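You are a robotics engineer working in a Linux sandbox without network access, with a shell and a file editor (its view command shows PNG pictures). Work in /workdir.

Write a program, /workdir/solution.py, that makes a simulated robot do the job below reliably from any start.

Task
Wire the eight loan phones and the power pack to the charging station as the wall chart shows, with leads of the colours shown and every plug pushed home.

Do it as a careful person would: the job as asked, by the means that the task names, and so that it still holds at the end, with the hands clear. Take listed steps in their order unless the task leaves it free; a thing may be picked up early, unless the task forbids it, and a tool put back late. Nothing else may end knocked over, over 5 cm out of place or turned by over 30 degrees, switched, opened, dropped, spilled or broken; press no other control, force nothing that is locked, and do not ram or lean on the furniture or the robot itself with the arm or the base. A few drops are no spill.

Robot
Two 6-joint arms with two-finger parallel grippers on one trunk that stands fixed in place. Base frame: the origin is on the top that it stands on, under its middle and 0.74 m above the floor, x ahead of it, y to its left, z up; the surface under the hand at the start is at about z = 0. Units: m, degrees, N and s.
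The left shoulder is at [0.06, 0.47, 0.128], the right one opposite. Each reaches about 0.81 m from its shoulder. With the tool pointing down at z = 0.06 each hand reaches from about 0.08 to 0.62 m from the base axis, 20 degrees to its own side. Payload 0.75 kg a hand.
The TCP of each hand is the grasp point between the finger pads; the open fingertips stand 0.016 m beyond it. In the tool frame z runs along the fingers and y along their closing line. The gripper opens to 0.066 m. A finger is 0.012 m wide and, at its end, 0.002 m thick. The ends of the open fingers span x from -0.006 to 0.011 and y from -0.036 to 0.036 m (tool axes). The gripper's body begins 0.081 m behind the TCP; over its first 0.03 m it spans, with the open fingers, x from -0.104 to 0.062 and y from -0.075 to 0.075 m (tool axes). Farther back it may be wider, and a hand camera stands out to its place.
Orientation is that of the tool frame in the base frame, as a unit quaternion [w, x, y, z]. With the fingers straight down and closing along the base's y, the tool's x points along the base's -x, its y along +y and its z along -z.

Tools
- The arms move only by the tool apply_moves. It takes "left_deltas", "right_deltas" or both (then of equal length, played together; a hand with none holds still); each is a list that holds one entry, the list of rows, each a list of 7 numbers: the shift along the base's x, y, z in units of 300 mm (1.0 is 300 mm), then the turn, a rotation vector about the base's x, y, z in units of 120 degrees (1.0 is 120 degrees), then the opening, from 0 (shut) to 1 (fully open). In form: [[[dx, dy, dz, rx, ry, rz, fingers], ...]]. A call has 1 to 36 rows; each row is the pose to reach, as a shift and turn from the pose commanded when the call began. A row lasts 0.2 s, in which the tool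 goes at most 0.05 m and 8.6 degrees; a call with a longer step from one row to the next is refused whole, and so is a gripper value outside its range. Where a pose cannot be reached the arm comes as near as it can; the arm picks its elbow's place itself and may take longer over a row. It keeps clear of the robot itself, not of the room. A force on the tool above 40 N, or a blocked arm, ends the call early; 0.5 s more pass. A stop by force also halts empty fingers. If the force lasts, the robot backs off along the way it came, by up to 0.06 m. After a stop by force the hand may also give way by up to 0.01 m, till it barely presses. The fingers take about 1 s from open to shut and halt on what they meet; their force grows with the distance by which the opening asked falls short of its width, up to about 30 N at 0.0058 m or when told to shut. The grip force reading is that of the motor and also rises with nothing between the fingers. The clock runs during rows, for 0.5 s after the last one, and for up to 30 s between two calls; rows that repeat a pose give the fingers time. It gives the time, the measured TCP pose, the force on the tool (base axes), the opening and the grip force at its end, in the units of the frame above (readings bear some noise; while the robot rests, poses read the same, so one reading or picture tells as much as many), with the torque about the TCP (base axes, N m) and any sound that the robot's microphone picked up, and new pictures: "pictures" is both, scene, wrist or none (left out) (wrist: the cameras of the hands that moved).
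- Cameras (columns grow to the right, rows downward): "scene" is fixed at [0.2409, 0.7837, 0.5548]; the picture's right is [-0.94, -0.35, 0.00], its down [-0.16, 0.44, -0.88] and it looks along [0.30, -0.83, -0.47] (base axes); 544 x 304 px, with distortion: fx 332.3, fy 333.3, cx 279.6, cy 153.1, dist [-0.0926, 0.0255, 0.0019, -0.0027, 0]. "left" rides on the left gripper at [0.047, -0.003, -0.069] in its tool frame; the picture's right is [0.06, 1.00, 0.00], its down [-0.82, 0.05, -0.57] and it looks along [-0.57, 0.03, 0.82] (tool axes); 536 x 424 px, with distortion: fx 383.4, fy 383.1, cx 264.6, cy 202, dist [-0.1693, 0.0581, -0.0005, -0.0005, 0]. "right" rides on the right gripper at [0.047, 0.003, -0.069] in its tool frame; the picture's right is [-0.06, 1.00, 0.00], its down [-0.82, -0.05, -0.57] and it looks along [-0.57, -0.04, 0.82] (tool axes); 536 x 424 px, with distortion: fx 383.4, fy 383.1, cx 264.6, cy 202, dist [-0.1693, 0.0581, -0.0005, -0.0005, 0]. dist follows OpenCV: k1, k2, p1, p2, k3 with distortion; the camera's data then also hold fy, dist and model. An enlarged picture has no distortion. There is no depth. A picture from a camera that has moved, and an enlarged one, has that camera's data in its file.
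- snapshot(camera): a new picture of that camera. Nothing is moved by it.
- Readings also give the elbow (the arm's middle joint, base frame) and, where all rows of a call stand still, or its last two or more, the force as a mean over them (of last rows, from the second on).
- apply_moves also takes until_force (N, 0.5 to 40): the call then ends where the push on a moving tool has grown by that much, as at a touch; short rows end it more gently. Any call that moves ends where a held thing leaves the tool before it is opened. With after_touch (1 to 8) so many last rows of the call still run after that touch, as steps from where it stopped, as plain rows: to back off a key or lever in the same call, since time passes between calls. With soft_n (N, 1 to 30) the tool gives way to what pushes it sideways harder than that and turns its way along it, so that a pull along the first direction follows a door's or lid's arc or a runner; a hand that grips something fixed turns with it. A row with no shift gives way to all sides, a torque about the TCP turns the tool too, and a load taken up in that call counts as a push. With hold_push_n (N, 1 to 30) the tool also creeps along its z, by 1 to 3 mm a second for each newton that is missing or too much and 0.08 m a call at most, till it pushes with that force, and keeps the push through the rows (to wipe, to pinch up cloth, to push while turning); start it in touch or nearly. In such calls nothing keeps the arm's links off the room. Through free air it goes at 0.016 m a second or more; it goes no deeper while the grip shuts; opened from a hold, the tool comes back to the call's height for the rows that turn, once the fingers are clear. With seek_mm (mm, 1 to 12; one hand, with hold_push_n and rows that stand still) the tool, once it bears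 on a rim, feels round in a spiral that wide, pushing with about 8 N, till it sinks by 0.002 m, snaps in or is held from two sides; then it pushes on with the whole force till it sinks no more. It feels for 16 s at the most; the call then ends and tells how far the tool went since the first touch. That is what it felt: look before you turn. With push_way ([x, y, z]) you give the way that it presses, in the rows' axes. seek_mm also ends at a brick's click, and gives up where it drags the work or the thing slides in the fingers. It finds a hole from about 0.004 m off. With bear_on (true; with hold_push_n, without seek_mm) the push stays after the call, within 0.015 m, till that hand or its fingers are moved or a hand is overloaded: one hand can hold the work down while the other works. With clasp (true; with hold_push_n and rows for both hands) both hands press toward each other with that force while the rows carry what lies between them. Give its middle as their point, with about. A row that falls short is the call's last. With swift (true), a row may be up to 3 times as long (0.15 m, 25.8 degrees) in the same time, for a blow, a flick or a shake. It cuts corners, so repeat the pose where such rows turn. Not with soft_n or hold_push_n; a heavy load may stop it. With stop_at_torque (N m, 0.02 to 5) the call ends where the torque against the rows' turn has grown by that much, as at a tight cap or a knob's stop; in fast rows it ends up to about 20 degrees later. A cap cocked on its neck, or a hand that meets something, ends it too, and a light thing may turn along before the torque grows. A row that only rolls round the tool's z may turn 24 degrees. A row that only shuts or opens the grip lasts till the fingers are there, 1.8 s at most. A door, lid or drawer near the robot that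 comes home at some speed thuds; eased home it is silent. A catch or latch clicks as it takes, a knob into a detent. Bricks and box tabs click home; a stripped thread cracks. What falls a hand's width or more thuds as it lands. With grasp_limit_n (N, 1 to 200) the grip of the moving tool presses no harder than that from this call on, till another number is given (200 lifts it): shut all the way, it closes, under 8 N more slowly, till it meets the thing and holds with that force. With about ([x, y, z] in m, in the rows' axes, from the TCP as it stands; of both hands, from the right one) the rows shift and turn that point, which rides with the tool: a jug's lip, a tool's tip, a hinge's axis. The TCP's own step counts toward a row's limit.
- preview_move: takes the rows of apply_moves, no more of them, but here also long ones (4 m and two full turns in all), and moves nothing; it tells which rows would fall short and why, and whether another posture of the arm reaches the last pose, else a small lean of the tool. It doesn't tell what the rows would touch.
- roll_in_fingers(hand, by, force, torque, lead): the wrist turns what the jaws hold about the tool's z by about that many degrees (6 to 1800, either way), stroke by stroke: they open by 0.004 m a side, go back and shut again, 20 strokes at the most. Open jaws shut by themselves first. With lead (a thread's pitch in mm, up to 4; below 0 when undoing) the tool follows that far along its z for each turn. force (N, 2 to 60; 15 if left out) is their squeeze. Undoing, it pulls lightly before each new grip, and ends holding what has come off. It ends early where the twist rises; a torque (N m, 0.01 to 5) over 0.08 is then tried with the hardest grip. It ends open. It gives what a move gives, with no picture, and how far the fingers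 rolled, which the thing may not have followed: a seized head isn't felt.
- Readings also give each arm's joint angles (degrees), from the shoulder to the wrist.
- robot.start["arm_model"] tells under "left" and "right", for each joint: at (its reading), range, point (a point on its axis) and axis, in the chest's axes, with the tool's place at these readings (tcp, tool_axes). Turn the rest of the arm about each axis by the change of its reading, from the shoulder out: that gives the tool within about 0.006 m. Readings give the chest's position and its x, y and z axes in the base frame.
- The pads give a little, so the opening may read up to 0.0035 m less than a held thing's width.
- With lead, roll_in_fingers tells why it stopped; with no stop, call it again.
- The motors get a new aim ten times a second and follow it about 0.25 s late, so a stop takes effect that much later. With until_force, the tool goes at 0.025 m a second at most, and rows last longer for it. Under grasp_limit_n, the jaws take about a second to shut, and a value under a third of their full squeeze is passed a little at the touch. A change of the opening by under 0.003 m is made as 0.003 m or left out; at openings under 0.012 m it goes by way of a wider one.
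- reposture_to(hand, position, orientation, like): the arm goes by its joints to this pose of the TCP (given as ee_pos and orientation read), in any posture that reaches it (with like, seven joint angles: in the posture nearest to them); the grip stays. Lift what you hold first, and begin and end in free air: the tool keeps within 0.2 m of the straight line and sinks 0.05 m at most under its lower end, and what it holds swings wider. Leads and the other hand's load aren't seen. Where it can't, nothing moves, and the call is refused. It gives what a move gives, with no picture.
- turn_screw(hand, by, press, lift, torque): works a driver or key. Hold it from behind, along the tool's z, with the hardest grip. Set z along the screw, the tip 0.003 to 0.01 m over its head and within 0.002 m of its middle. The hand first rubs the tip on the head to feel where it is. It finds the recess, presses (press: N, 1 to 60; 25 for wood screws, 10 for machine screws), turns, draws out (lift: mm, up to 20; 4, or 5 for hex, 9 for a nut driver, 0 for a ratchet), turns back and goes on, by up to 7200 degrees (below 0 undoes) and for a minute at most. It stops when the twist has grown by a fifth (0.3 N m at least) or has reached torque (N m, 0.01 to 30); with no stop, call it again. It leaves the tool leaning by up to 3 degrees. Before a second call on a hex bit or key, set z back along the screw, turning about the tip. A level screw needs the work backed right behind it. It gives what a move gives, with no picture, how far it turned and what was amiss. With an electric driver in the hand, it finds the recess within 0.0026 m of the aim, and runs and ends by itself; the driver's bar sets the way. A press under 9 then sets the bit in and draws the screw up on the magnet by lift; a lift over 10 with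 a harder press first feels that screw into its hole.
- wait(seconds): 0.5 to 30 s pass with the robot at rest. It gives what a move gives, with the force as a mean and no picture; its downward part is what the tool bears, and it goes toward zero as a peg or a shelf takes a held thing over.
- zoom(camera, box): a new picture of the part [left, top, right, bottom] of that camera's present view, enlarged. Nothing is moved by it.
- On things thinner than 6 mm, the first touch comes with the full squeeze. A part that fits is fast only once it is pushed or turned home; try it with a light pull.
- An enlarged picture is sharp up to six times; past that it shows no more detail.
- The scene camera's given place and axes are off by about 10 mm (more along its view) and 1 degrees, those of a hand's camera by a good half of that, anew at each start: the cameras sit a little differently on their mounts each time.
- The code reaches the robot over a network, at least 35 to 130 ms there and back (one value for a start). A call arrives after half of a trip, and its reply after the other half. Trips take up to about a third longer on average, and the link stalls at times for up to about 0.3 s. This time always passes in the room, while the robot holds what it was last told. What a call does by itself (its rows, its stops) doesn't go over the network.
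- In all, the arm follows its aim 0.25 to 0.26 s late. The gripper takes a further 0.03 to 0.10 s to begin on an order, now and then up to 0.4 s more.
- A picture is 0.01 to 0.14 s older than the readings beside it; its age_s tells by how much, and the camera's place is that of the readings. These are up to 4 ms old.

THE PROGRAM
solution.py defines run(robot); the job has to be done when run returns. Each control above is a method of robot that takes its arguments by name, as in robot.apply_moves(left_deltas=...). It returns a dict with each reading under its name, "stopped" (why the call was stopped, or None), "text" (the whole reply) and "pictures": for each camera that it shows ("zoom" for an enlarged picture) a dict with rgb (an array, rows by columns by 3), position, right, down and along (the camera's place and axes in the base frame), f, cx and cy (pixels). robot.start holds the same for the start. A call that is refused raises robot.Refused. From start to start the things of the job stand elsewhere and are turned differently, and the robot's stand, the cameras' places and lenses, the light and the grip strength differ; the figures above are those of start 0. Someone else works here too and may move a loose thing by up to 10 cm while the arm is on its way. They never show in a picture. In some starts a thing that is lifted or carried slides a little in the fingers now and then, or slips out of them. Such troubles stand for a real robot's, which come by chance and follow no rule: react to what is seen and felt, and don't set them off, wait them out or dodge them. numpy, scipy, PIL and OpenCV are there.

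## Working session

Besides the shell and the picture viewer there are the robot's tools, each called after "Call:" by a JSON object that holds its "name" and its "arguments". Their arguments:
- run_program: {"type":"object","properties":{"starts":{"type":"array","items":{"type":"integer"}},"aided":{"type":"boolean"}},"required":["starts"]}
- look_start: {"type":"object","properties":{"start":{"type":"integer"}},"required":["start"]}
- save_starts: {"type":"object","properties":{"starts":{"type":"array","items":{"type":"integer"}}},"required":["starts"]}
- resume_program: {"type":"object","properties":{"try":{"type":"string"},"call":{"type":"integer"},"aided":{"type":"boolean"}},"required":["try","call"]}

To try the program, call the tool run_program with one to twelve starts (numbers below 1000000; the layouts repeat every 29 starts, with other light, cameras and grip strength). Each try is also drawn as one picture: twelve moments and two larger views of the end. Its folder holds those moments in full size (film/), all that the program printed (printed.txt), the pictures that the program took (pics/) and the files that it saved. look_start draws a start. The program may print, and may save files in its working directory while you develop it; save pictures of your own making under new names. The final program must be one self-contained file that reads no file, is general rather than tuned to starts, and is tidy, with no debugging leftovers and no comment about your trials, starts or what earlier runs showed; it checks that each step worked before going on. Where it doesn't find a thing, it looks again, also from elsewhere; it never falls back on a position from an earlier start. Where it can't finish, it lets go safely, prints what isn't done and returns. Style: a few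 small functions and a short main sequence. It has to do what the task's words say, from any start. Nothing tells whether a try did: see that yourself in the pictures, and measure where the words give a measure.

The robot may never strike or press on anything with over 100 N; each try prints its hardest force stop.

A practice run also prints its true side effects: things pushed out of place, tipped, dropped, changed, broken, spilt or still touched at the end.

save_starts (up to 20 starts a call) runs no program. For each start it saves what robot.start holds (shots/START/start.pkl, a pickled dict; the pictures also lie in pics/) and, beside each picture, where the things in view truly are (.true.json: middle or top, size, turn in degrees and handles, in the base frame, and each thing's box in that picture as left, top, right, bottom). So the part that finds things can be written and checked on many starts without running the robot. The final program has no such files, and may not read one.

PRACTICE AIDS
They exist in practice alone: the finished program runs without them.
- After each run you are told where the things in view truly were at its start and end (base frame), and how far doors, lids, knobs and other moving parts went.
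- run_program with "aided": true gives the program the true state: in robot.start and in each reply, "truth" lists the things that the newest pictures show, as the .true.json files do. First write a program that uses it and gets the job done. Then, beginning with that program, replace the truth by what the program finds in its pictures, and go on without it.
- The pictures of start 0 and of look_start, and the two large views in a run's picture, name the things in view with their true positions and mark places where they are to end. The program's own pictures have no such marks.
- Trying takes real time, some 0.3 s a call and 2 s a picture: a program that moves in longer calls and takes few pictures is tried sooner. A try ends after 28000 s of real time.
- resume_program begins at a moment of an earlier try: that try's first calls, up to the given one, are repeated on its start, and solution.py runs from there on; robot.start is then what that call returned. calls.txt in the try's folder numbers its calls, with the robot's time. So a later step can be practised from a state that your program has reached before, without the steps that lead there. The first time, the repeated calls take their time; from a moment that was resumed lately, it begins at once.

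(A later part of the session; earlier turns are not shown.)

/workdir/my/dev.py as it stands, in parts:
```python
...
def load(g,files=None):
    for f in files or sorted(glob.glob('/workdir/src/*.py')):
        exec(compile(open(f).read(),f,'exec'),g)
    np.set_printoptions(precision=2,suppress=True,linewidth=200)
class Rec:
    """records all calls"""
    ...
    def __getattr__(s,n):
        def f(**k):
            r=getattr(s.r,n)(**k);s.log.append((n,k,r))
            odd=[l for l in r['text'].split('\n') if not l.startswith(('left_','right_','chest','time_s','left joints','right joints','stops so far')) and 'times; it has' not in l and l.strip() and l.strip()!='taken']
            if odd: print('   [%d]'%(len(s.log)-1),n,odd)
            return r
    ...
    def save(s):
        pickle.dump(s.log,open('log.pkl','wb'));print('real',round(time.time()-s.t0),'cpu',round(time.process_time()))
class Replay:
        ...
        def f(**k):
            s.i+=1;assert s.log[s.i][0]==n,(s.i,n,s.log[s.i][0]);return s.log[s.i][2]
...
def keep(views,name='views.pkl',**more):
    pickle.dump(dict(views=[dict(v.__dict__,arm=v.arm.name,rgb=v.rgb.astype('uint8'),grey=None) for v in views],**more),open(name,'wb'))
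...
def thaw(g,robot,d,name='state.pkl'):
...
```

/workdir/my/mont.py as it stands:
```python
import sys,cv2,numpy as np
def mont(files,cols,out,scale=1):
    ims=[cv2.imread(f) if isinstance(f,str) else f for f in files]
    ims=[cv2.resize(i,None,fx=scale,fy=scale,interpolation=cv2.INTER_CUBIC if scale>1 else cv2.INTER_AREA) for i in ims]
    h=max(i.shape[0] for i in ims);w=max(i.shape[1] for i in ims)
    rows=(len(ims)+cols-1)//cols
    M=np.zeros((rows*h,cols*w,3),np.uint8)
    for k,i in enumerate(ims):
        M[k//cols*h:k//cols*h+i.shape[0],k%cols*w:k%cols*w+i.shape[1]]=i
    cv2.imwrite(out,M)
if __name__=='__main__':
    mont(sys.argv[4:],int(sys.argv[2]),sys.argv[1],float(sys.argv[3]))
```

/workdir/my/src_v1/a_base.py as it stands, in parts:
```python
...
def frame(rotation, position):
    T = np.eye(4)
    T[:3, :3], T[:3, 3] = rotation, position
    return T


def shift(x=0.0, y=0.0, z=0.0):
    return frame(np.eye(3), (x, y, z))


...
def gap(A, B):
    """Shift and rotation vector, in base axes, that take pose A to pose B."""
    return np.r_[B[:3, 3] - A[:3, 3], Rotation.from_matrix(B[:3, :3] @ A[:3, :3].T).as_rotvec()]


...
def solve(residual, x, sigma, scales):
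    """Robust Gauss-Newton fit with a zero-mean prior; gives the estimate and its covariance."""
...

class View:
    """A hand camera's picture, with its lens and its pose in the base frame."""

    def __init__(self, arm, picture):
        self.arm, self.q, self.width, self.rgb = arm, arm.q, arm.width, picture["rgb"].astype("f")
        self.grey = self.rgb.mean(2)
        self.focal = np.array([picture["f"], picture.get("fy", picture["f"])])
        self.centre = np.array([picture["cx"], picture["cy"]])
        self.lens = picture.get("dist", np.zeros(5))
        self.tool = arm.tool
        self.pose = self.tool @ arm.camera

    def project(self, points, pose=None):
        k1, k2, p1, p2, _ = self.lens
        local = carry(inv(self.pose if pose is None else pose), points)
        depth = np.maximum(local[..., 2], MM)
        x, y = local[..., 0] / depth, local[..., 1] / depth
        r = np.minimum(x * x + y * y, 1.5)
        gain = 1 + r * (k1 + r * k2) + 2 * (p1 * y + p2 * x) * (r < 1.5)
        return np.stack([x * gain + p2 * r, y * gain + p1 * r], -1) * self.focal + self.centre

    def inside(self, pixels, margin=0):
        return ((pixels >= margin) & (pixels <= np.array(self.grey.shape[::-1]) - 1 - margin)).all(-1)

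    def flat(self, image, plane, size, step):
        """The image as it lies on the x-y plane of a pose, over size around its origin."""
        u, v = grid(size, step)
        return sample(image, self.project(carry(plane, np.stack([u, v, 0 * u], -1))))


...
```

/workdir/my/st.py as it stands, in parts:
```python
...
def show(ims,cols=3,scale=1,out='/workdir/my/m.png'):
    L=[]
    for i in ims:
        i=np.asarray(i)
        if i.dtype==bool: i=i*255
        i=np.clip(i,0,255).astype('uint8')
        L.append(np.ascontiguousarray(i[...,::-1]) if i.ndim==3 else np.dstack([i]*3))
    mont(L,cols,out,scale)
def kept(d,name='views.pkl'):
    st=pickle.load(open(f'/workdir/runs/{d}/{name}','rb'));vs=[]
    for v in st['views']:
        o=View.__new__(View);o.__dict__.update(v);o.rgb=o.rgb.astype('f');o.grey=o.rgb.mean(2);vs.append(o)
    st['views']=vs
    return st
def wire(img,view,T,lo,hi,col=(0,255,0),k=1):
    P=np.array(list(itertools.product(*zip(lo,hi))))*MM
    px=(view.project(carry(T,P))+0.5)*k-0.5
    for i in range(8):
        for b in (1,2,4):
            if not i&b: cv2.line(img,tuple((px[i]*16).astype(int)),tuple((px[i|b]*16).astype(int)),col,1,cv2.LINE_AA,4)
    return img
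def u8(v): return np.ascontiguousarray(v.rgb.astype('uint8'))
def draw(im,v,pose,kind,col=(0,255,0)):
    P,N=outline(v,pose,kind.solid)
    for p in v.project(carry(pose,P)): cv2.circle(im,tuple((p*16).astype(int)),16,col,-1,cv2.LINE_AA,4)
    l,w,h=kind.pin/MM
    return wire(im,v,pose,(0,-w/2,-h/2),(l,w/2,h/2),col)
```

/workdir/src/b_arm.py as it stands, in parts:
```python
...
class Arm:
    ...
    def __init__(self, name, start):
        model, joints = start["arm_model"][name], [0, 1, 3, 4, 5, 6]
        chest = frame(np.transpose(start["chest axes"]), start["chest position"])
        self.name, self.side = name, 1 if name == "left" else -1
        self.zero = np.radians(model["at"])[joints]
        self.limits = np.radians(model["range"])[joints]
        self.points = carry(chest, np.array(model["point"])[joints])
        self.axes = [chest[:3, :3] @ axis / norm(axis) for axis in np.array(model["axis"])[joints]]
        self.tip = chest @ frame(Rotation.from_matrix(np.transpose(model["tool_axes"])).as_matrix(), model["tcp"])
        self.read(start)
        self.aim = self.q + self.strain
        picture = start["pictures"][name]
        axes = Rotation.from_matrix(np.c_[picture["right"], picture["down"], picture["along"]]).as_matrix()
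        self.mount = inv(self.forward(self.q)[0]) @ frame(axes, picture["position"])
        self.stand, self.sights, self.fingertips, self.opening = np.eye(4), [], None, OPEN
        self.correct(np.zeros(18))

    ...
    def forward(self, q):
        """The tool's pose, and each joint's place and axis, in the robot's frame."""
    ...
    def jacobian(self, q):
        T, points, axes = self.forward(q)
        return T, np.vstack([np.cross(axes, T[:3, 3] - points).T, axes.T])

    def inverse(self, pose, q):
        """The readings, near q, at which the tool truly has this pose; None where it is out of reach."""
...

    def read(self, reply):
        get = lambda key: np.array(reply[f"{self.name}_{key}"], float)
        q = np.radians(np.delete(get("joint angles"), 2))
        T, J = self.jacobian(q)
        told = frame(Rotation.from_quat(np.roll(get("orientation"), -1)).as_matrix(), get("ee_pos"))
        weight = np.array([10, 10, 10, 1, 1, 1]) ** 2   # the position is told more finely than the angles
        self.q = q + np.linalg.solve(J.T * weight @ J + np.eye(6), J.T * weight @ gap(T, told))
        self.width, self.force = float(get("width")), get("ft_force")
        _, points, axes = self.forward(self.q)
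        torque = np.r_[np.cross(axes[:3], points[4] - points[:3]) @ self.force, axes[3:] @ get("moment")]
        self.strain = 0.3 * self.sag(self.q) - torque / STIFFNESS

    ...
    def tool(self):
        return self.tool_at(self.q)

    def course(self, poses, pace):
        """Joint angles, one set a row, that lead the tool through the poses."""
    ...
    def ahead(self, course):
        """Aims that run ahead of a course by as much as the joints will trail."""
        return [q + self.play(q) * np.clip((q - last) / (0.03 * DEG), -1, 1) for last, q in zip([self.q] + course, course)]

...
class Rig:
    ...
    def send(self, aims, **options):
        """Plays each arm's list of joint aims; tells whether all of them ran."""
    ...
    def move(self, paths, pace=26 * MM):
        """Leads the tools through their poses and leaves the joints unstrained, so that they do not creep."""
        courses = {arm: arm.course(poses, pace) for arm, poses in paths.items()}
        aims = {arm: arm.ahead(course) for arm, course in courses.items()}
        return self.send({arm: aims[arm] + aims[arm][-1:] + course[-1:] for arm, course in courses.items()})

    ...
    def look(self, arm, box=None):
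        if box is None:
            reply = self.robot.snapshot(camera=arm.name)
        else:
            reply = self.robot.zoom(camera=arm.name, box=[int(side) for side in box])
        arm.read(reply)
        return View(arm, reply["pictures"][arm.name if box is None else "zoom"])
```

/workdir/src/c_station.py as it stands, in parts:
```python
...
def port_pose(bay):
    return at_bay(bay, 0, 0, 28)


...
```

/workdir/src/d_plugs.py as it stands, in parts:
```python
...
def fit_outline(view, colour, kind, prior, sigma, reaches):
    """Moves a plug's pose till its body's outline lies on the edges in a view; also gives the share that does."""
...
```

View /workdir/my/m.png

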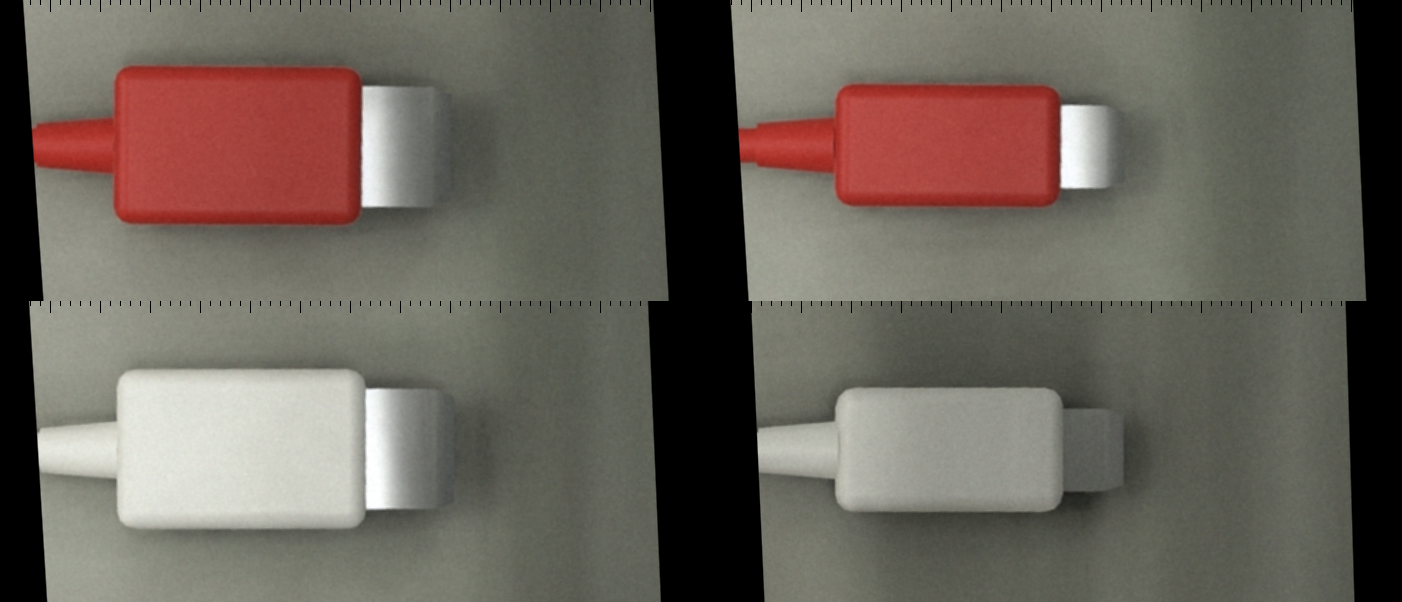

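```bash
cd /workdir; python3 - <<'EOF'
s=open('src/b_arm.py').read()
s=s.replace('''        picture = start["pictures"][name]
        axes = Rotation.from_matrix(np.c_[picture["right"], picture["down"], picture["along"]]).as_matrix()
        self.mount = inv(self.forward(self.q)[0]) @ frame(axes, picture["position"])
''','''        self.mount = inv(self.forward(self.q)[0]) @ told_pose(start["pictures"][name])
''')
s=s.replace('''    def read(self, reply):
        get = lambda key: np.array(reply[f"{self.name}_{key}"], float)
        q = np.radians(np.delete(get("joint angles"), 2))
        T, J = self.jacobian(q)
        told = frame(Rotation.from_quat(np.roll(get("orientation"), -1)).as_matrix(), get("ee_pos"))
        weight = np.array([10, 10, 10, 1, 1, 1]) ** 2   # the position is told more finely than the angles
        self.q = q + np.linalg.solve(J.T * weight @ J + np.eye(6), J.T * weight @ gap(T, told))
''','''    def follow(self, told):
        T, J = self.jacobian(self.q)
        weight = np.array([10, 10, 10, 1, 1, 1]) ** 2   # the position is told more finely than the angles
        self.q = self.q + np.linalg.solve(J.T * weight @ J + 0.1 * np.eye(6), J.T * weight @ gap(T, told))

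    def read(self, reply):
        get = lambda key: np.array(reply[f"{self.name}_{key}"], float)
        self.q = np.radians(np.delete(get("joint angles"), 2))
        self.follow(frame(Rotation.from_quat(np.roll(get("orientation"), -1)).as_matrix(), get("ee_pos")))
''')
s=s[:s.index('        if box is None:')]+'''        if box is None:
            picture = self.robot.snapshot(camera=arm.name)["pictures"][arm.name]
        else:
            picture = self.robot.zoom(camera=arm.name, box=[int(side) for side in box])["pictures"]["zoom"]
        arm.follow(told_pose(picture) @ inv(arm.mount))
        return View(arm, picture)
'''
open('src/b_arm.py','w').write(s)
s=open('src/a_base.py').read()
s=s.replace('''class View:''','''def told_pose(picture):
    axes = np.c_[picture["right"], picture["down"], picture["along"]]
    return frame(Rotation.from_matrix(axes).as_matrix(), picture["position"])


class View:''')
open('src/a_base.py','w').write(s)
EOF
```

```text
(no output)
```

Call:
{"name": "resume_program", "arguments": {"try": "012_start0", "call": 30}}

```text
start 0: the program ran to its end; ended at 48 s after 15 calls; force stops 0; side effects: cs red lead a is still touched; picture: runs/015_start0/film.png
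truly, at the start (base frame, m): white lead middle [0.19, 0.214, 0.002]; wide plug middle [0.28, 0.245, 0.004], turned -83.0 degrees; narrow plug middle [0.284, 0.206, 0.004], turned -83.0 degrees; red lead middle [0.275, 0.217, 0.006]; wide plug middle [0.367, 0.234, 0.004], turned -91.0 degrees; narrow plug middle [0.366, 0.194, 0.004], turned -91.0 degrees; white lead middle [0.256, 0.091, 0.002]; wide plug middle [0.333, 0.146, 0.004], turned -67.0 degrees; narrow plug middle [0.349, 0.11, 0.004], turned -67.0 degrees; red lead middle [0.26, 0.034, 0.002]; wide plug middle [0.35, 0.066, 0.004], turned -83.0 degrees; narrow plug middle [0.354, 0.026, 0.004], turned -83.0 degrees; red lead middle [0.247, -0.038, 0.002]; wide plug middle [0.339, -0.01, 0.004], turned -86.0 degrees; narrow plug middle [0.341, -0.05, 0.004], turned -86.0 degrees; white lead middle [0.291, -0.106, 0.002]
truly, at the end (base frame, m): white lead middle [0.19, 0.214, 0.002]; wide plug middle [0.28, 0.245, 0.004], turned -83.0 degrees; narrow plug middle [0.284, 0.206, 0.004], turned -83.0 degrees; red lead middle [0.319, 0.147, 0.025]; wide plug middle [0.425, 0.129, 0.029], turned -92.0 degrees; narrow plug middle [0.381, 0.184, 0.006], turned -64.0 degrees; white lead middle [0.256, 0.091, 0.002]; wide plug middle [0.333, 0.146, 0.004], turned -67.0 degrees; narrow plug middle [0.349, 0.11, 0.004], turned -67.0 degrees; red lead middle [0.26, 0.034, 0.002]; wide plug middle [0.35, 0.066, 0.004], turned -83.0 degrees; narrow plug middle [0.354, 0.026, 0.004], turned -83.0 degrees; red lead middle [0.247, -0.038, 0.002]; wide plug middle [0.339, -0.01, 0.004], turned -86.0 degrees; narrow plug middle [0.341, -0.05, 0.004], turned -86.0 degrees; white lead middle [0.291, -0.106, 0.002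]
fit [-1.71  6.75 -1.12  0.    0.    1.25] 0.9305555555555556
at [ 0.63 -0.87  1.17 -0.04 -0.38  0.04] 8
shut [ 0.41  0.34  1.19  0.   -0.25  0.4 ]
hand [-0.6   0.66  0.07 -0.07  0.01  0.08] 0.9305555555555556
port [0.   0.15 2.6 ] 0.7136095
frozen state.pkl at call 45
real 38 cpu 1
```

```bash
cd /workdir; python3 - <<'EOF'
import sys;sys.path.insert(0,'/workdir/my')
from st import *
st=kept('015_start0')
show([wire(draw(u8(v),v,p,WIDE),v,port_pose(3),(0,-6.6,-2.8),(0,6.6,2.8),(255,255,0)) for v,p in zip(st['views'],st['poses'])])
class R: pass
rig,_=thaw(globals(),R(),'015_start0');a=rig.left
for n,k,r in pickle.load(open('runs/015_start0/log.pkl','rb')):
    if n=='apply_moves': a.read(r);print(len(k['left_deltas'][0]),a.tool[:3,3]/MM,a.q/DEG,a.strain/DEG)
EOF
```

```text
7 [-112.79  232.65   39.78] [ 50.46   4.17 127.66 -30.31  33.66  73.38] [-0.07  0.23 -0.05 -0.06  0.04 -0.09]
3 [-95.65 239.85  28.91] [ 47.4    6.87 126.7  -31.24  31.5   73.27] [-0.06  0.15 -0.48  0.09  0.25  0.02]
4 [-94.06 239.15  18.49] [ 47.31   8.56 127.12 -33.43  29.52  75.66] [-0.03  0.43 -0.1   0.12 -0.04  0.08]
3 [-92.27 237.66  18.56] [ 47.23   8.81 126.77 -33.45  29.38  75.85] [-0.14  0.4   0.5  -0.08 -0.33 -0.1 ]
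3 [-92.68 238.06  18.26] [ 47.23   8.81 126.82 -33.35  29.44  75.54] [-0.02  0.22 -0.02  0.26  0.13  0.18]
3 [-92.68 238.14  18.25] [ 47.4    8.85 126.87 -34.03  29.55  76.72] [-0.09  0.47  0.1   0.26 -0.06  0.2 ]
1 [-92.91 239.35  18.27] [ 47.31   8.78 126.92 -33.83  29.75  76.77] [-0.08  0.84  0.16  0.19  0.06  0.18]
12 [-42.46 138.92  37.76] [ 51.59  22.74  99.53 -24.96  43.33  68.52] [-0.08  0.08 -0.05 -0.01 -0.04 -0.03]
4 [-34.15 138.91  37.49] [ 50.69  23.73  97.84 -24.18  43.87  67.13] [-0.1  -0.05 -0.35  0.15  0.35  0.07]
3 [-31.21 135.9   40.1 ] [ 50.69  23.74  97.47 -24.59  43.31  66.97] [-0.22 -0.22  0.08  0.11  0.1   0.02]
3 [-32.2  135.69  40.3 ] [ 50.77  23.67  97.5  -24.43  43.45  66.93] [-0.15 -0.    0.34  0.16 -0.35  0.08]
3 [-31.09 135.49  42.5 ] [ 50.75  23.47  97.45 -24.71  43.4   67.06] [-0.09 -0.31  0.09  0.07  0.02  0.02]
```

View /workdir/my/m.png

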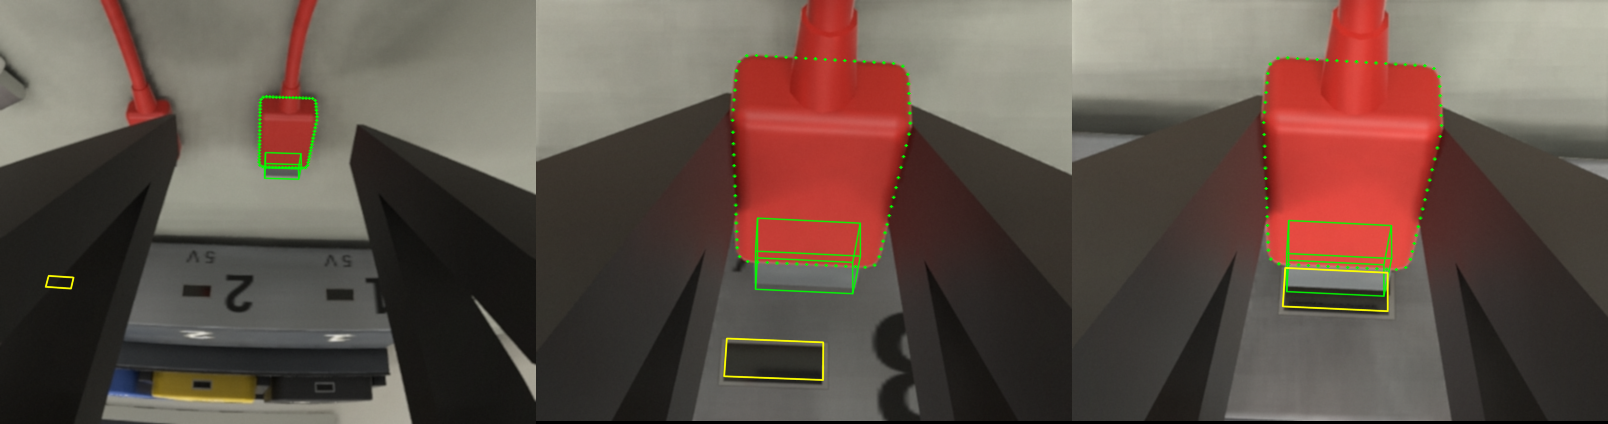

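```bash
cd /workdir; cat > solution.py <<'EOF'
import sys;sys.path.insert(0,'/workdir/my')
from dev import *;load(globals())

def run(robot):
    robot=Rec(robot);views=[];poses=[];f=open('out.txt','w')
    try:
        rig,st=thaw(globals(),robot,'015_start0');a=rig.left;U=np.repeat([MM,DEG],3);held=st['held']
        a.aim=a.q+a.strain
        goal=port_pose(3)@shift(-.009)
        def go(x,y,z,pace):
            rig.send({a:a.ahead(a.course([goal@shift(x*MM,y*MM,z*MM)@inv(held)],pace*MM))});return gap(goal,a.tool@held)[:3]/MM
        def see():
            nonlocal held
            z=rig.look(a,(150,70,380,252));p2,q=fit_outline(z,'red',WIDE,z.tool@held,[.002,.002,.002,.01,.02,.02],[2,1,.6]);views.append(z);poses.append(p2)
            print('   hand',gap(z.tool@held,p2)/U,q,file=f);held=inv(z.tool)@p2
        for y,z in ((0,0),(1,0),(2,0),(-1,0),(-2,0),(3,0),(0,1),(0,2),(0,3),(0,-1),(0,-2),(1.5,1.5),(-1.5,-1.5)):
            go(-12,y,z,8)
            print((y,z),go(-1.5,y,z,3),go(0.5,y,z,1),go(4,y,z,1),a.strain/DEG,file=f)
        see()
        for y,z in ((2.5,0),(0,-2.5),(-2,2)):
            go(-6,0,0,3);go(-14,y,z,5);see();print((y,z),go(-1,y,z,3),file=f)
            way=a.forward(a.q)[0][:3,:3]@held[:3,0];t=rig.reply['time_s']
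            rig.send({a:[a.aim]*2},hold_push_n=15,seek_mm=6,push_way=list(map(float,way)));a.aim=a.q+a.strain
            print('  seek',gap(goal,a.tool@held)/U,rig.reply['time_s']-t,a.force,a.strain/DEG,file=f);see()
        keep(views,poses=poses)
    except Exception: traceback.print_exc(file=sys.stdout)
    robot.save();f.close()
EOF
```

```text
(no output)
```

Call:
{"name": "resume_program", "arguments": {"try": "015_start0", "call": 45}}

```text
start 0: the program ran to its end; ended at 167 s after 71 calls; force stops 1, the hardest at 40 N; side effects: cs station is still touched; cs red lead a is still touched; picture: runs/016_start0/film.png
truly, at the start (base frame, m): white lead middle [0.19, 0.214, 0.002]; wide plug middle [0.28, 0.245, 0.004], turned -83.0 degrees; narrow plug middle [0.284, 0.206, 0.004], turned -83.0 degrees; red lead middle [0.275, 0.217, 0.006]; wide plug middle [0.367, 0.234, 0.004], turned -91.0 degrees; narrow plug middle [0.366, 0.194, 0.004], turned -91.0 degrees; white lead middle [0.256, 0.091, 0.002]; wide plug middle [0.333, 0.146, 0.004], turned -67.0 degrees; narrow plug middle [0.349, 0.11, 0.004], turned -67.0 degrees; red lead middle [0.26, 0.034, 0.002]; wide plug middle [0.35, 0.066, 0.004], turned -83.0 degrees; narrow plug middle [0.354, 0.026, 0.004], turned -83.0 degrees; red lead middle [0.247, -0.038, 0.002]; wide plug middle [0.339, -0.01, 0.004], turned -86.0 degrees; narrow plug middle [0.341, -0.05, 0.004], turned -86.0 degrees; white lead middle [0.291, -0.106, 0.002]
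truly, at the end (base frame, m): white lead middle [0.19, 0.214, 0.002]; wide plug middle [0.28, 0.245, 0.004], turned -83.0 degrees; narrow plug middle [0.284, 0.206, 0.004], turned -83.0 degrees; red lead middle [0.445, 0.103, 0.078]; wide plug middle [0.478, 0.12, 0.057], turned -91.0 degrees; narrow plug middle [0.418, 0.178, 0.01], turned -73.0 degrees; white lead middle [0.256, 0.091, 0.002]; wide plug middle [0.333, 0.146, 0.004], turned -67.0 degrees; narrow plug middle [0.349, 0.11, 0.004], turned -67.0 degrees; red lead middle [0.26, 0.034, 0.002]; wide plug middle [0.35, 0.066, 0.004], turned -83.0 degrees; narrow plug middle [0.354, 0.026, 0.004], turned -83.0 degrees; red lead middle [0.247, -0.038, 0.002]; wide plug middle [0.339, -0.01, 0.004], turned -86.0 degrees; narrow plug middle [0.341, -0.05, 0.004], turned -86.0 degrees; white lead middle [0.291, -0.106, 0.002]
   [58] apply_moves ['the left tool went since the first touch: [0.0076, -0.0001, -0.0005]', 'heard: snap', 'stopped in row 2 (left hand): it sank and bears again, or is held from two sides; the commanded pose is now the measured one']
   [60] apply_moves ['heard: pop']
   [64] apply_moves ['the left tool went since the first touch: [0.0062, 0.0024, 0.0073]', 'stopped in row 2 (left hand): the force on the tool passed its limit at 40 N (the readings are from after the stop); the commanded pose is now the measured one']
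   [70] apply_moves ['the left tool went since the first touch: [0.0628, -0.0042, 0.0157]', 'stopped in row 2 (left hand): it sank and bears again, or is held from two sides; the commanded pose is now the measured one']
real 325 cpu 2
```

```bash
cd /workdir; cat runs/016_start0/out.txt
```

```text
(0, 0) [-2.57 -0.38 -1.41] [-0.2  -0.81  0.66] [ 1.95 -2.06 -2.08] [-0.45  1.03 -0.48  0.15  0.33  0.06]
(1, 0) [-1.72  0.14 -1.75] [0.15 0.55 0.65] [ 2.48 -0.09 -1.3 ] [-0.31  1.29 -0.38  0.1  -0.09  0.01]
(2, 0) [-2.03  0.86 -1.76] [0.41 0.32 0.9 ] [ 1.83  0.38 -0.88] [-0.34  1.14 -0.36  0.13  0.15  0.09]
(-1, 0) [-2.1  -2.36 -1.01] [-0.07 -1.92 -0.74] [ 1.88 -2.48 -2.07] [-0.22  1.1  -0.51  0.13  0.33  0.04]
(-2, 0) [-3.15 -1.12 -1.73] [ 0.6  -2.84 -1.08] [ 1.93 -4.26  0.81] [-0.35  1.07 -0.48  0.2   0.34  0.17]
(3, 0) [-1.47  1.39 -1.27] [-0.09  2.62 -0.93] [ 1.75  1.36 -1.  ] [-0.26  1.2  -0.27 -0.04  0.04 -0.03]
(0, 1) [-1.91 -0.33  0.05] [-0.03  0.3   0.79] [ 2.17 -0.9  -1.13] [-0.31  1.35 -0.35  0.14 -0.12  0.09]
(0, 2) [-2.21 -0.23  0.74] [-0.45 -0.19  0.42] [ 1.83 -0.19 -0.87] [-0.01  0.84 -0.53  0.11  0.35  0.06]
(0, 3) [-1.85 -1.31  1.36] [-0.06 -1.38  2.87] [ 1.99 -1.28  0.56] [-0.37  1.2  -0.33  0.09  0.32  0.07]
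(0, -1) [-2.31 -0.53 -2.56] [ 0.02 -0.51 -0.71] [ 2.13 -0.8  -3.09] [-0.22  1.44 -0.36  0.15 -0.03  0.03]
(0, -2) [-2.98  0.2  -4.39] [ 0.34 -1.53 -1.29] [ 2.04 -0.83 -4.15] [-0.34  1.34 -0.32  0.15 -0.2   0.07]
(1.5, 1.5) [-2.27 -0.02  0.69] [-0.35  0.68  1.15] [ 2.07  1.89 -0.15] [-0.29  1.2  -0.37  0.11 -0.16 -0.  ]
(-1.5, -1.5) [-2.11 -3.48 -3.24] [ 0.02 -2.4  -2.57] [ 1.94 -1.74 -4.17] [-0.19  1.26 -0.44  0.15  0.31  0.07]
   hand [-0.08  0.06 -0.26 -0.04  0.78  0.19] 0.9166666666666666
   hand [ 0.02  0.01 -0.03 -0.02  0.1   0.02] 0.9166666666666666
(2.5, 0) [-2.15  2.85 -1.58]
  seek [11.38  0.3  -2.77  0.49  2.5  -0.5 ] 8.499999999999986 [-4.3  3.7  0. ] [-0.14  0.54 -0.1   0.03  0.35 -0.07]
   hand [-0.82  0.06  1.82 -0.16 -4.14  0.42] 0.9166666666666666
   hand [ 0.31 -0.09 -0.12 -0.08 -0.5  -0.38] 0.9166666666666666
(0, -2.5) [-1.59 -0.88 -1.52]
  seek [ 6.97 -0.34  3.69  0.65  3.03 -0.35] 10.400000000000006 [ 6.6 -5.4  5.1] [ 0.22  0.92  0.66  0.07  0.29 -0.04]
   hand [-1.7  -0.   -0.26 -0.05  1.03 -0.08] 0.6388888888888888
   hand [-0.29 -0.04 -0.06  0.06  1.1   0.07] 0.625
(-2, 2) [ 0.57 -3.35  7.52]
  seek [64.83 -8.03 20.93 -0.92  1.65 -0.18] 15.5 [-1.3 -0.4  1.6] [-0.22  0.71  0.19  0.21 -0.11  0.07]
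   hand [-10.17  -0.41   6.89  -0.02   0.28  -1.02] 0.6111111111111112
```

```bash
cd /workdir; sed -i 's/r=getattr(s.r,n)(\*\*k);s.log.append((n,k,r))/t=time.time();r=getattr(s.r,n)(**k);r["real"]=time.time()-t;s.log.append((n,k,r))/' my/dev.py; cat > solution.py <<'EOF'
import sys;sys.path.insert(0,'/workdir/my')
from dev import *;load(globals())

def run(robot):
    robot=Rec(robot);views=[];poses=[];f=open('out.txt','w')
    try:
        rig,st=thaw(globals(),robot,'015_start0');a=rig.left;U=np.repeat([MM,DEG],3);held=st['held']
        a.aim=a.q+a.strain
        goal=port_pose(3)@shift(-.009+.0019,.0003,-.0017)
        P=lambda x,y,z:goal@shift(x*MM,y*MM,z*MM)@inv(held)
        def push(q,F):
            T,J=a.jacobian(q+a.offsets);tip=T@held;f=tip[:3,0]*F
            return J.T@np.r_[f,np.cross(tip[:3,3]-T[:3,3],f)]/STIFFNESS
        rng=np.random.default_rng(0);bias=np.zeros(2)
        for i in range(36):
            want=rng.uniform(-1,1,2);y,z=want+bias
            c=a.course([P(-4,y,z)],.01);aims=a.ahead(c+[a.inverse(P(x,y,z),a.q) for x in (-4.5,-2.5,-1,.5)])
            aims+=[aims[-1]+push(a.q,F) for F in (2.5,5)]
            rig.send({a:aims});g=gap(goal,a.tool@held)/U
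            if g[0]<.8: bias+=.25*(want-g[1:3])
            print(want,bias,g,file=f)
        rig.move({a:[P(-6,0,0),P(-30,0,10)]},.008);a0=a.aim
        for i in range(14):
            a.aim=a.aim+np.array([0,0,0,0,.1,0])*DEG;m=a.aim-a.sag(a.aim);T=a.forward(m)[0]
            r=robot.reposture_to(hand='left',position=list(map(float,T[:3,3])),orientation=list(map(float,np.roll(Rotation.from_matrix(T[:3,:3]).as_quat(),1))),like=list(map(float,np.insert(m/DEG,2,0))))
            a.read(r);print(r['time_s'],(a.aim-a0)/DEG,(a.q-a0)/DEG,a.strain/DEG,file=f)
    except Exception: traceback.print_exc(file=sys.stdout)
    robot.save();f.close()
EOF
```

```text
(no output)
```

Call:
{"name": "resume_program", "arguments": {"try": "015_start0", "call": 45}}

```text
start 0: the program ran to its end; ended at 135 s after 51 calls; force stops 0; side effects: cs red lead a is still touched; picture: runs/017_start0/film.png
truly, at the start (base frame, m): white lead middle [0.19, 0.214, 0.002]; wide plug middle [0.28, 0.245, 0.004], turned -83.0 degrees; narrow plug middle [0.284, 0.206, 0.004], turned -83.0 degrees; red lead middle [0.275, 0.217, 0.006]; wide plug middle [0.367, 0.234, 0.004], turned -91.0 degrees; narrow plug middle [0.366, 0.194, 0.004], turned -91.0 degrees; white lead middle [0.256, 0.091, 0.002]; wide plug middle [0.333, 0.146, 0.004], turned -67.0 degrees; narrow plug middle [0.349, 0.11, 0.004], turned -67.0 degrees; red lead middle [0.26, 0.034, 0.002]; wide plug middle [0.35, 0.066, 0.004], turned -83.0 degrees; narrow plug middle [0.354, 0.026, 0.004], turned -83.0 degrees; red lead middle [0.247, -0.038, 0.002]; wide plug middle [0.339, -0.01, 0.004], turned -86.0 degrees; narrow plug middle [0.341, -0.05, 0.004], turned -86.0 degrees; white lead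 middle [0.291, -0.106, 0.002]
truly, at the end (base frame, m): white lead middle [0.19, 0.214, 0.002]; wide plug middle [0.28, 0.245, 0.004], turned -83.0 degrees; narrow plug middle [0.284, 0.206, 0.004], turned -83.0 degrees; red lead middle [0.305, 0.151, 0.016]; wide plug middle [0.398, 0.134, 0.035], turned -91.0 degrees; narrow plug middle [0.381, 0.188, 0.004], turned -65.0 degrees; white lead middle [0.256, 0.091, 0.002]; wide plug middle [0.333, 0.146, 0.004], turned -66.0 degrees; narrow plug middle [0.349, 0.11, 0.004], turned -67.0 degrees; red lead middle [0.26, 0.034, 0.002]; wide plug middle [0.35, 0.066, 0.004], turned -83.0 degrees; narrow plug middle [0.354, 0.026, 0.004], turned -83.0 degrees; red lead middle [0.247, -0.038, 0.002]; wide plug middle [0.339, -0.01, 0.004], turned -86.0 degrees; narrow plug middle [0.341, -0.05, 0.004], turned -86.0 degrees; white lead middle [0.291, -0.106, 0.002]
real 233 cpu 1
```

```bash
cd /workdir; cat runs/017_start0/out.txt
```

```text
[ 0.27 -0.46] [-0.06  0.36] [ 0.03  0.51 -1.91  0.36  0.17  0.04]
[-0.92 -0.97] [-0.21  0.57] [ 0.07 -0.31 -1.8   0.53  0.19 -0.16]
[0.63 0.83] [-0.21  0.57] [ 1.04  0.64  0.61  0.44  0.04 -0.28]
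[0.21 0.46] [-0.21  0.57] [ 1.84  0.31 -0.19  0.38  0.07 -0.08]
[0.09 0.87] [-0.21  0.57] [ 1.49  0.59 -0.13  0.4  -0.04 -0.06]
[ 0.63 -0.99] [-0.21  0.57] [ 1.76  0.75 -1.25  0.27 -0.08 -0.1 ]
[ 0.71 -0.93] [-0.21  0.57] [ 1.12  0.87 -1.42  0.11  0.05  0.09]
[ 0.46 -0.65] [-0.21  0.57] [ 1.51  0.56 -1.49  0.46 -0.08  0.06]
[0.73 0.08] [-0.21  0.57] [ 0.83  0.95 -1.29  0.39  0.05 -0.2 ]
[-0.4  -0.15] [-0.21  0.57] [ 1.71 -0.52 -1.35  0.26 -0.05  0.01]
[-0.94 -0.75] [-0.21  0.57] [ 1.93 -0.34 -1.41  0.33 -0.1   0.16]
[0.34 0.29] [-0.21  0.57] [ 1.24  0.69 -1.28  0.39  0.06 -0.07]
[ 0.23 -0.23] [-0.21  0.57] [ 1.38  0.68 -1.05  0.37 -0.02 -0.1 ]
[0.99 0.96] [-0.22  0.97] [ 0.78  1.02 -0.65  0.22  0.19  0.12]
[0.37 0.3 ] [-0.22  0.97] [ 1.33  0.64 -0.49  0.43  0.05 -0.29]
[ 0.38 -0.22] [-0.22  0.97] [ 1.38  0.71 -0.54  0.21 -0.08  0.11]
[-0.73  0.44] [-0.22  0.97] [ 1.46 -0.13 -0.48  0.4   0.04 -0.19]
[ 0.05 -0.38] [-0.22  0.97] [ 2.4  -0.16 -0.52  0.37 -0.06  0.05]
[-0.03  0.78] [-0.22  0.97] [ 1.28  0.51  0.05  0.23 -0.04  0.12]
[ 0.87 -0.28] [-0.22  0.97] [ 1.68  0.57  0.06  0.4  -0.08 -0.17]
[ 0.14 -0.36] [-0.22  0.97] [ 1.48  0.18 -0.24  0.46  0.03  0.07]
[ 0.19 -0.32] [-0.22  0.97] [ 1.21  0.09 -0.23  0.38 -0.06 -0.07]
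[-0.22  0.78] [-0.22  0.97] [ 1.59  0.37  0.27  0.54 -0.03 -0.28]
[-0.55  0.25] [-0.22  0.97] [ 1.93 -0.52  0.    0.46 -0.05  0.07]
[-0.83  0.67] [-0.22  0.97] [ 2.06 -0.08  0.03  0.41  0.05 -0.05]
[ 0.57 -0.52] [-0.22  0.97] [ 1.19  0.82 -0.42  0.36 -0.06  0.04]
[ 0.75 -0.88] [-0.22  0.97] [ 1.43  0.77 -0.39  0.39  0.04 -0.19]
[-0.33 -0.7 ] [-0.22  0.97] [ 1.4  -0.28 -0.44  0.31 -0.08 -0.19]
[-0.1   0.59] [-0.22  0.97] [ 1.79  0.73  0.27  0.37 -0.06  0.05]
[-0.54 -0.9 ] [-0.22  0.97] [ 1.68  0.36 -0.24  0.39 -0.08 -0.18]
[-0.19 -0.6 ] [-0.22  0.97] [ 2.19  0.24 -0.12  0.37 -0.06  0.05]
[-0.82  0.16] [-0.22  0.97] [ 1.92 -0.46 -0.32  0.48 -0.01 -0.06]
[-0.4   0.34] [-0.22  0.97] [ 1.57 -0.06 -0.27  0.36  0.06  0.05]
[-0.6   0.88] [-0.22  0.97] [ 1.97  0.56 -0.23  0.54  0.05  0.19]
[-0.27 -0.79] [-0.22  0.97] [ 2.21  0.05 -0.5   0.49 -0.08 -0.04]
[0.26 0.85] [-0.22  0.97] [ 1.19  0.73  0.87  0.38 -0.03  0.05]
124.2 [0.  0.  0.  0.  0.1 0. ] [ 0.09  0.27  0.09 -0.36  0.07  0.31] [0.02 0.02 0.03 0.11 0.07 0.08]
125.0 [0.  0.  0.  0.  0.2 0. ] [ 0.06  0.23  0.17 -0.33 -0.07  0.2 ] [ 0.06  0.02  0.01  0.06  0.05 -0.01]
125.8 [0.  0.  0.  0.  0.3 0. ] [ 0.06  0.22  0.17 -0.33 -0.06  0.19] [-0.01  0.04  0.27  0.06 -0.06  0.05]
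126.7 [0.  0.  0.  0.  0.4 0. ] [ 0.07  0.21  0.18 -0.33 -0.06  0.2 ] [ 0.08 -0.08  0.19  0.04 -0.04  0.02]
127.5 [0.  0.  0.  0.  0.5 0. ] [ 0.03  0.23  0.09 -0.2   0.37 -0.  ] [ 0.07 -0.12 -0.08  0.1   0.26  0.01]
128.3 [0.  0.  0.  0.  0.6 0. ] [ 0.03  0.23  0.07 -0.2   0.39  0.09] [ 0.   -0.04 -0.01  0.06  0.21  0.01]
129.1 [0.  0.  0.  0.  0.7 0. ] [ 0.04  0.22  0.08 -0.19  0.41  0.1 ] [-0.03  0.09  0.22  0.03 -0.05 -0.01]
129.9 [0.  0.  0.  0.  0.8 0. ] [ 0.06  0.2   0.13 -0.29  0.6   0.14] [ 0.03  0.02 -0.15 -0.03  0.36 -0.05]
130.8 [0.  0.  0.  0.  0.9 0. ] [ 0.06  0.19  0.12 -0.28  0.61  0.14] [-0.02  0.03  0.06  0.01  0.2  -0.03]
131.6 [0. 0. 0. 0. 1. 0.] [ 0.06  0.19  0.12 -0.28  0.61  0.14] [ 0.02  0.11  0.08  0.01  0.22 -0.01]
132.4 [0.  0.  0.  0.  1.1 0. ] [ 0.06  0.18  0.14 -0.28  0.62  0.14] [ 0.09 -0.38  0.26  0.    0.06 -0.03]
133.2 [0.  0.  0.  0.  1.2 0. ] [ 0.04  0.22  0.13 -0.23  0.73  0.08] [ 0.13 -0.06  0.11  0.02  0.34  0.  ]
134.1 [0.  0.  0.  0.  1.3 0. ] [ 0.04  0.22  0.13 -0.23  0.73  0.08] [-0.   -0.17  0.04  0.04  0.33 -0.02]
134.9 [0.  0.  0.  0.  1.4 0. ] [ 0.07  0.25  0.1  -0.27  0.82  0.11] [-0.13 -0.13  0.21 -0.02  0.19 -0.  ]
```

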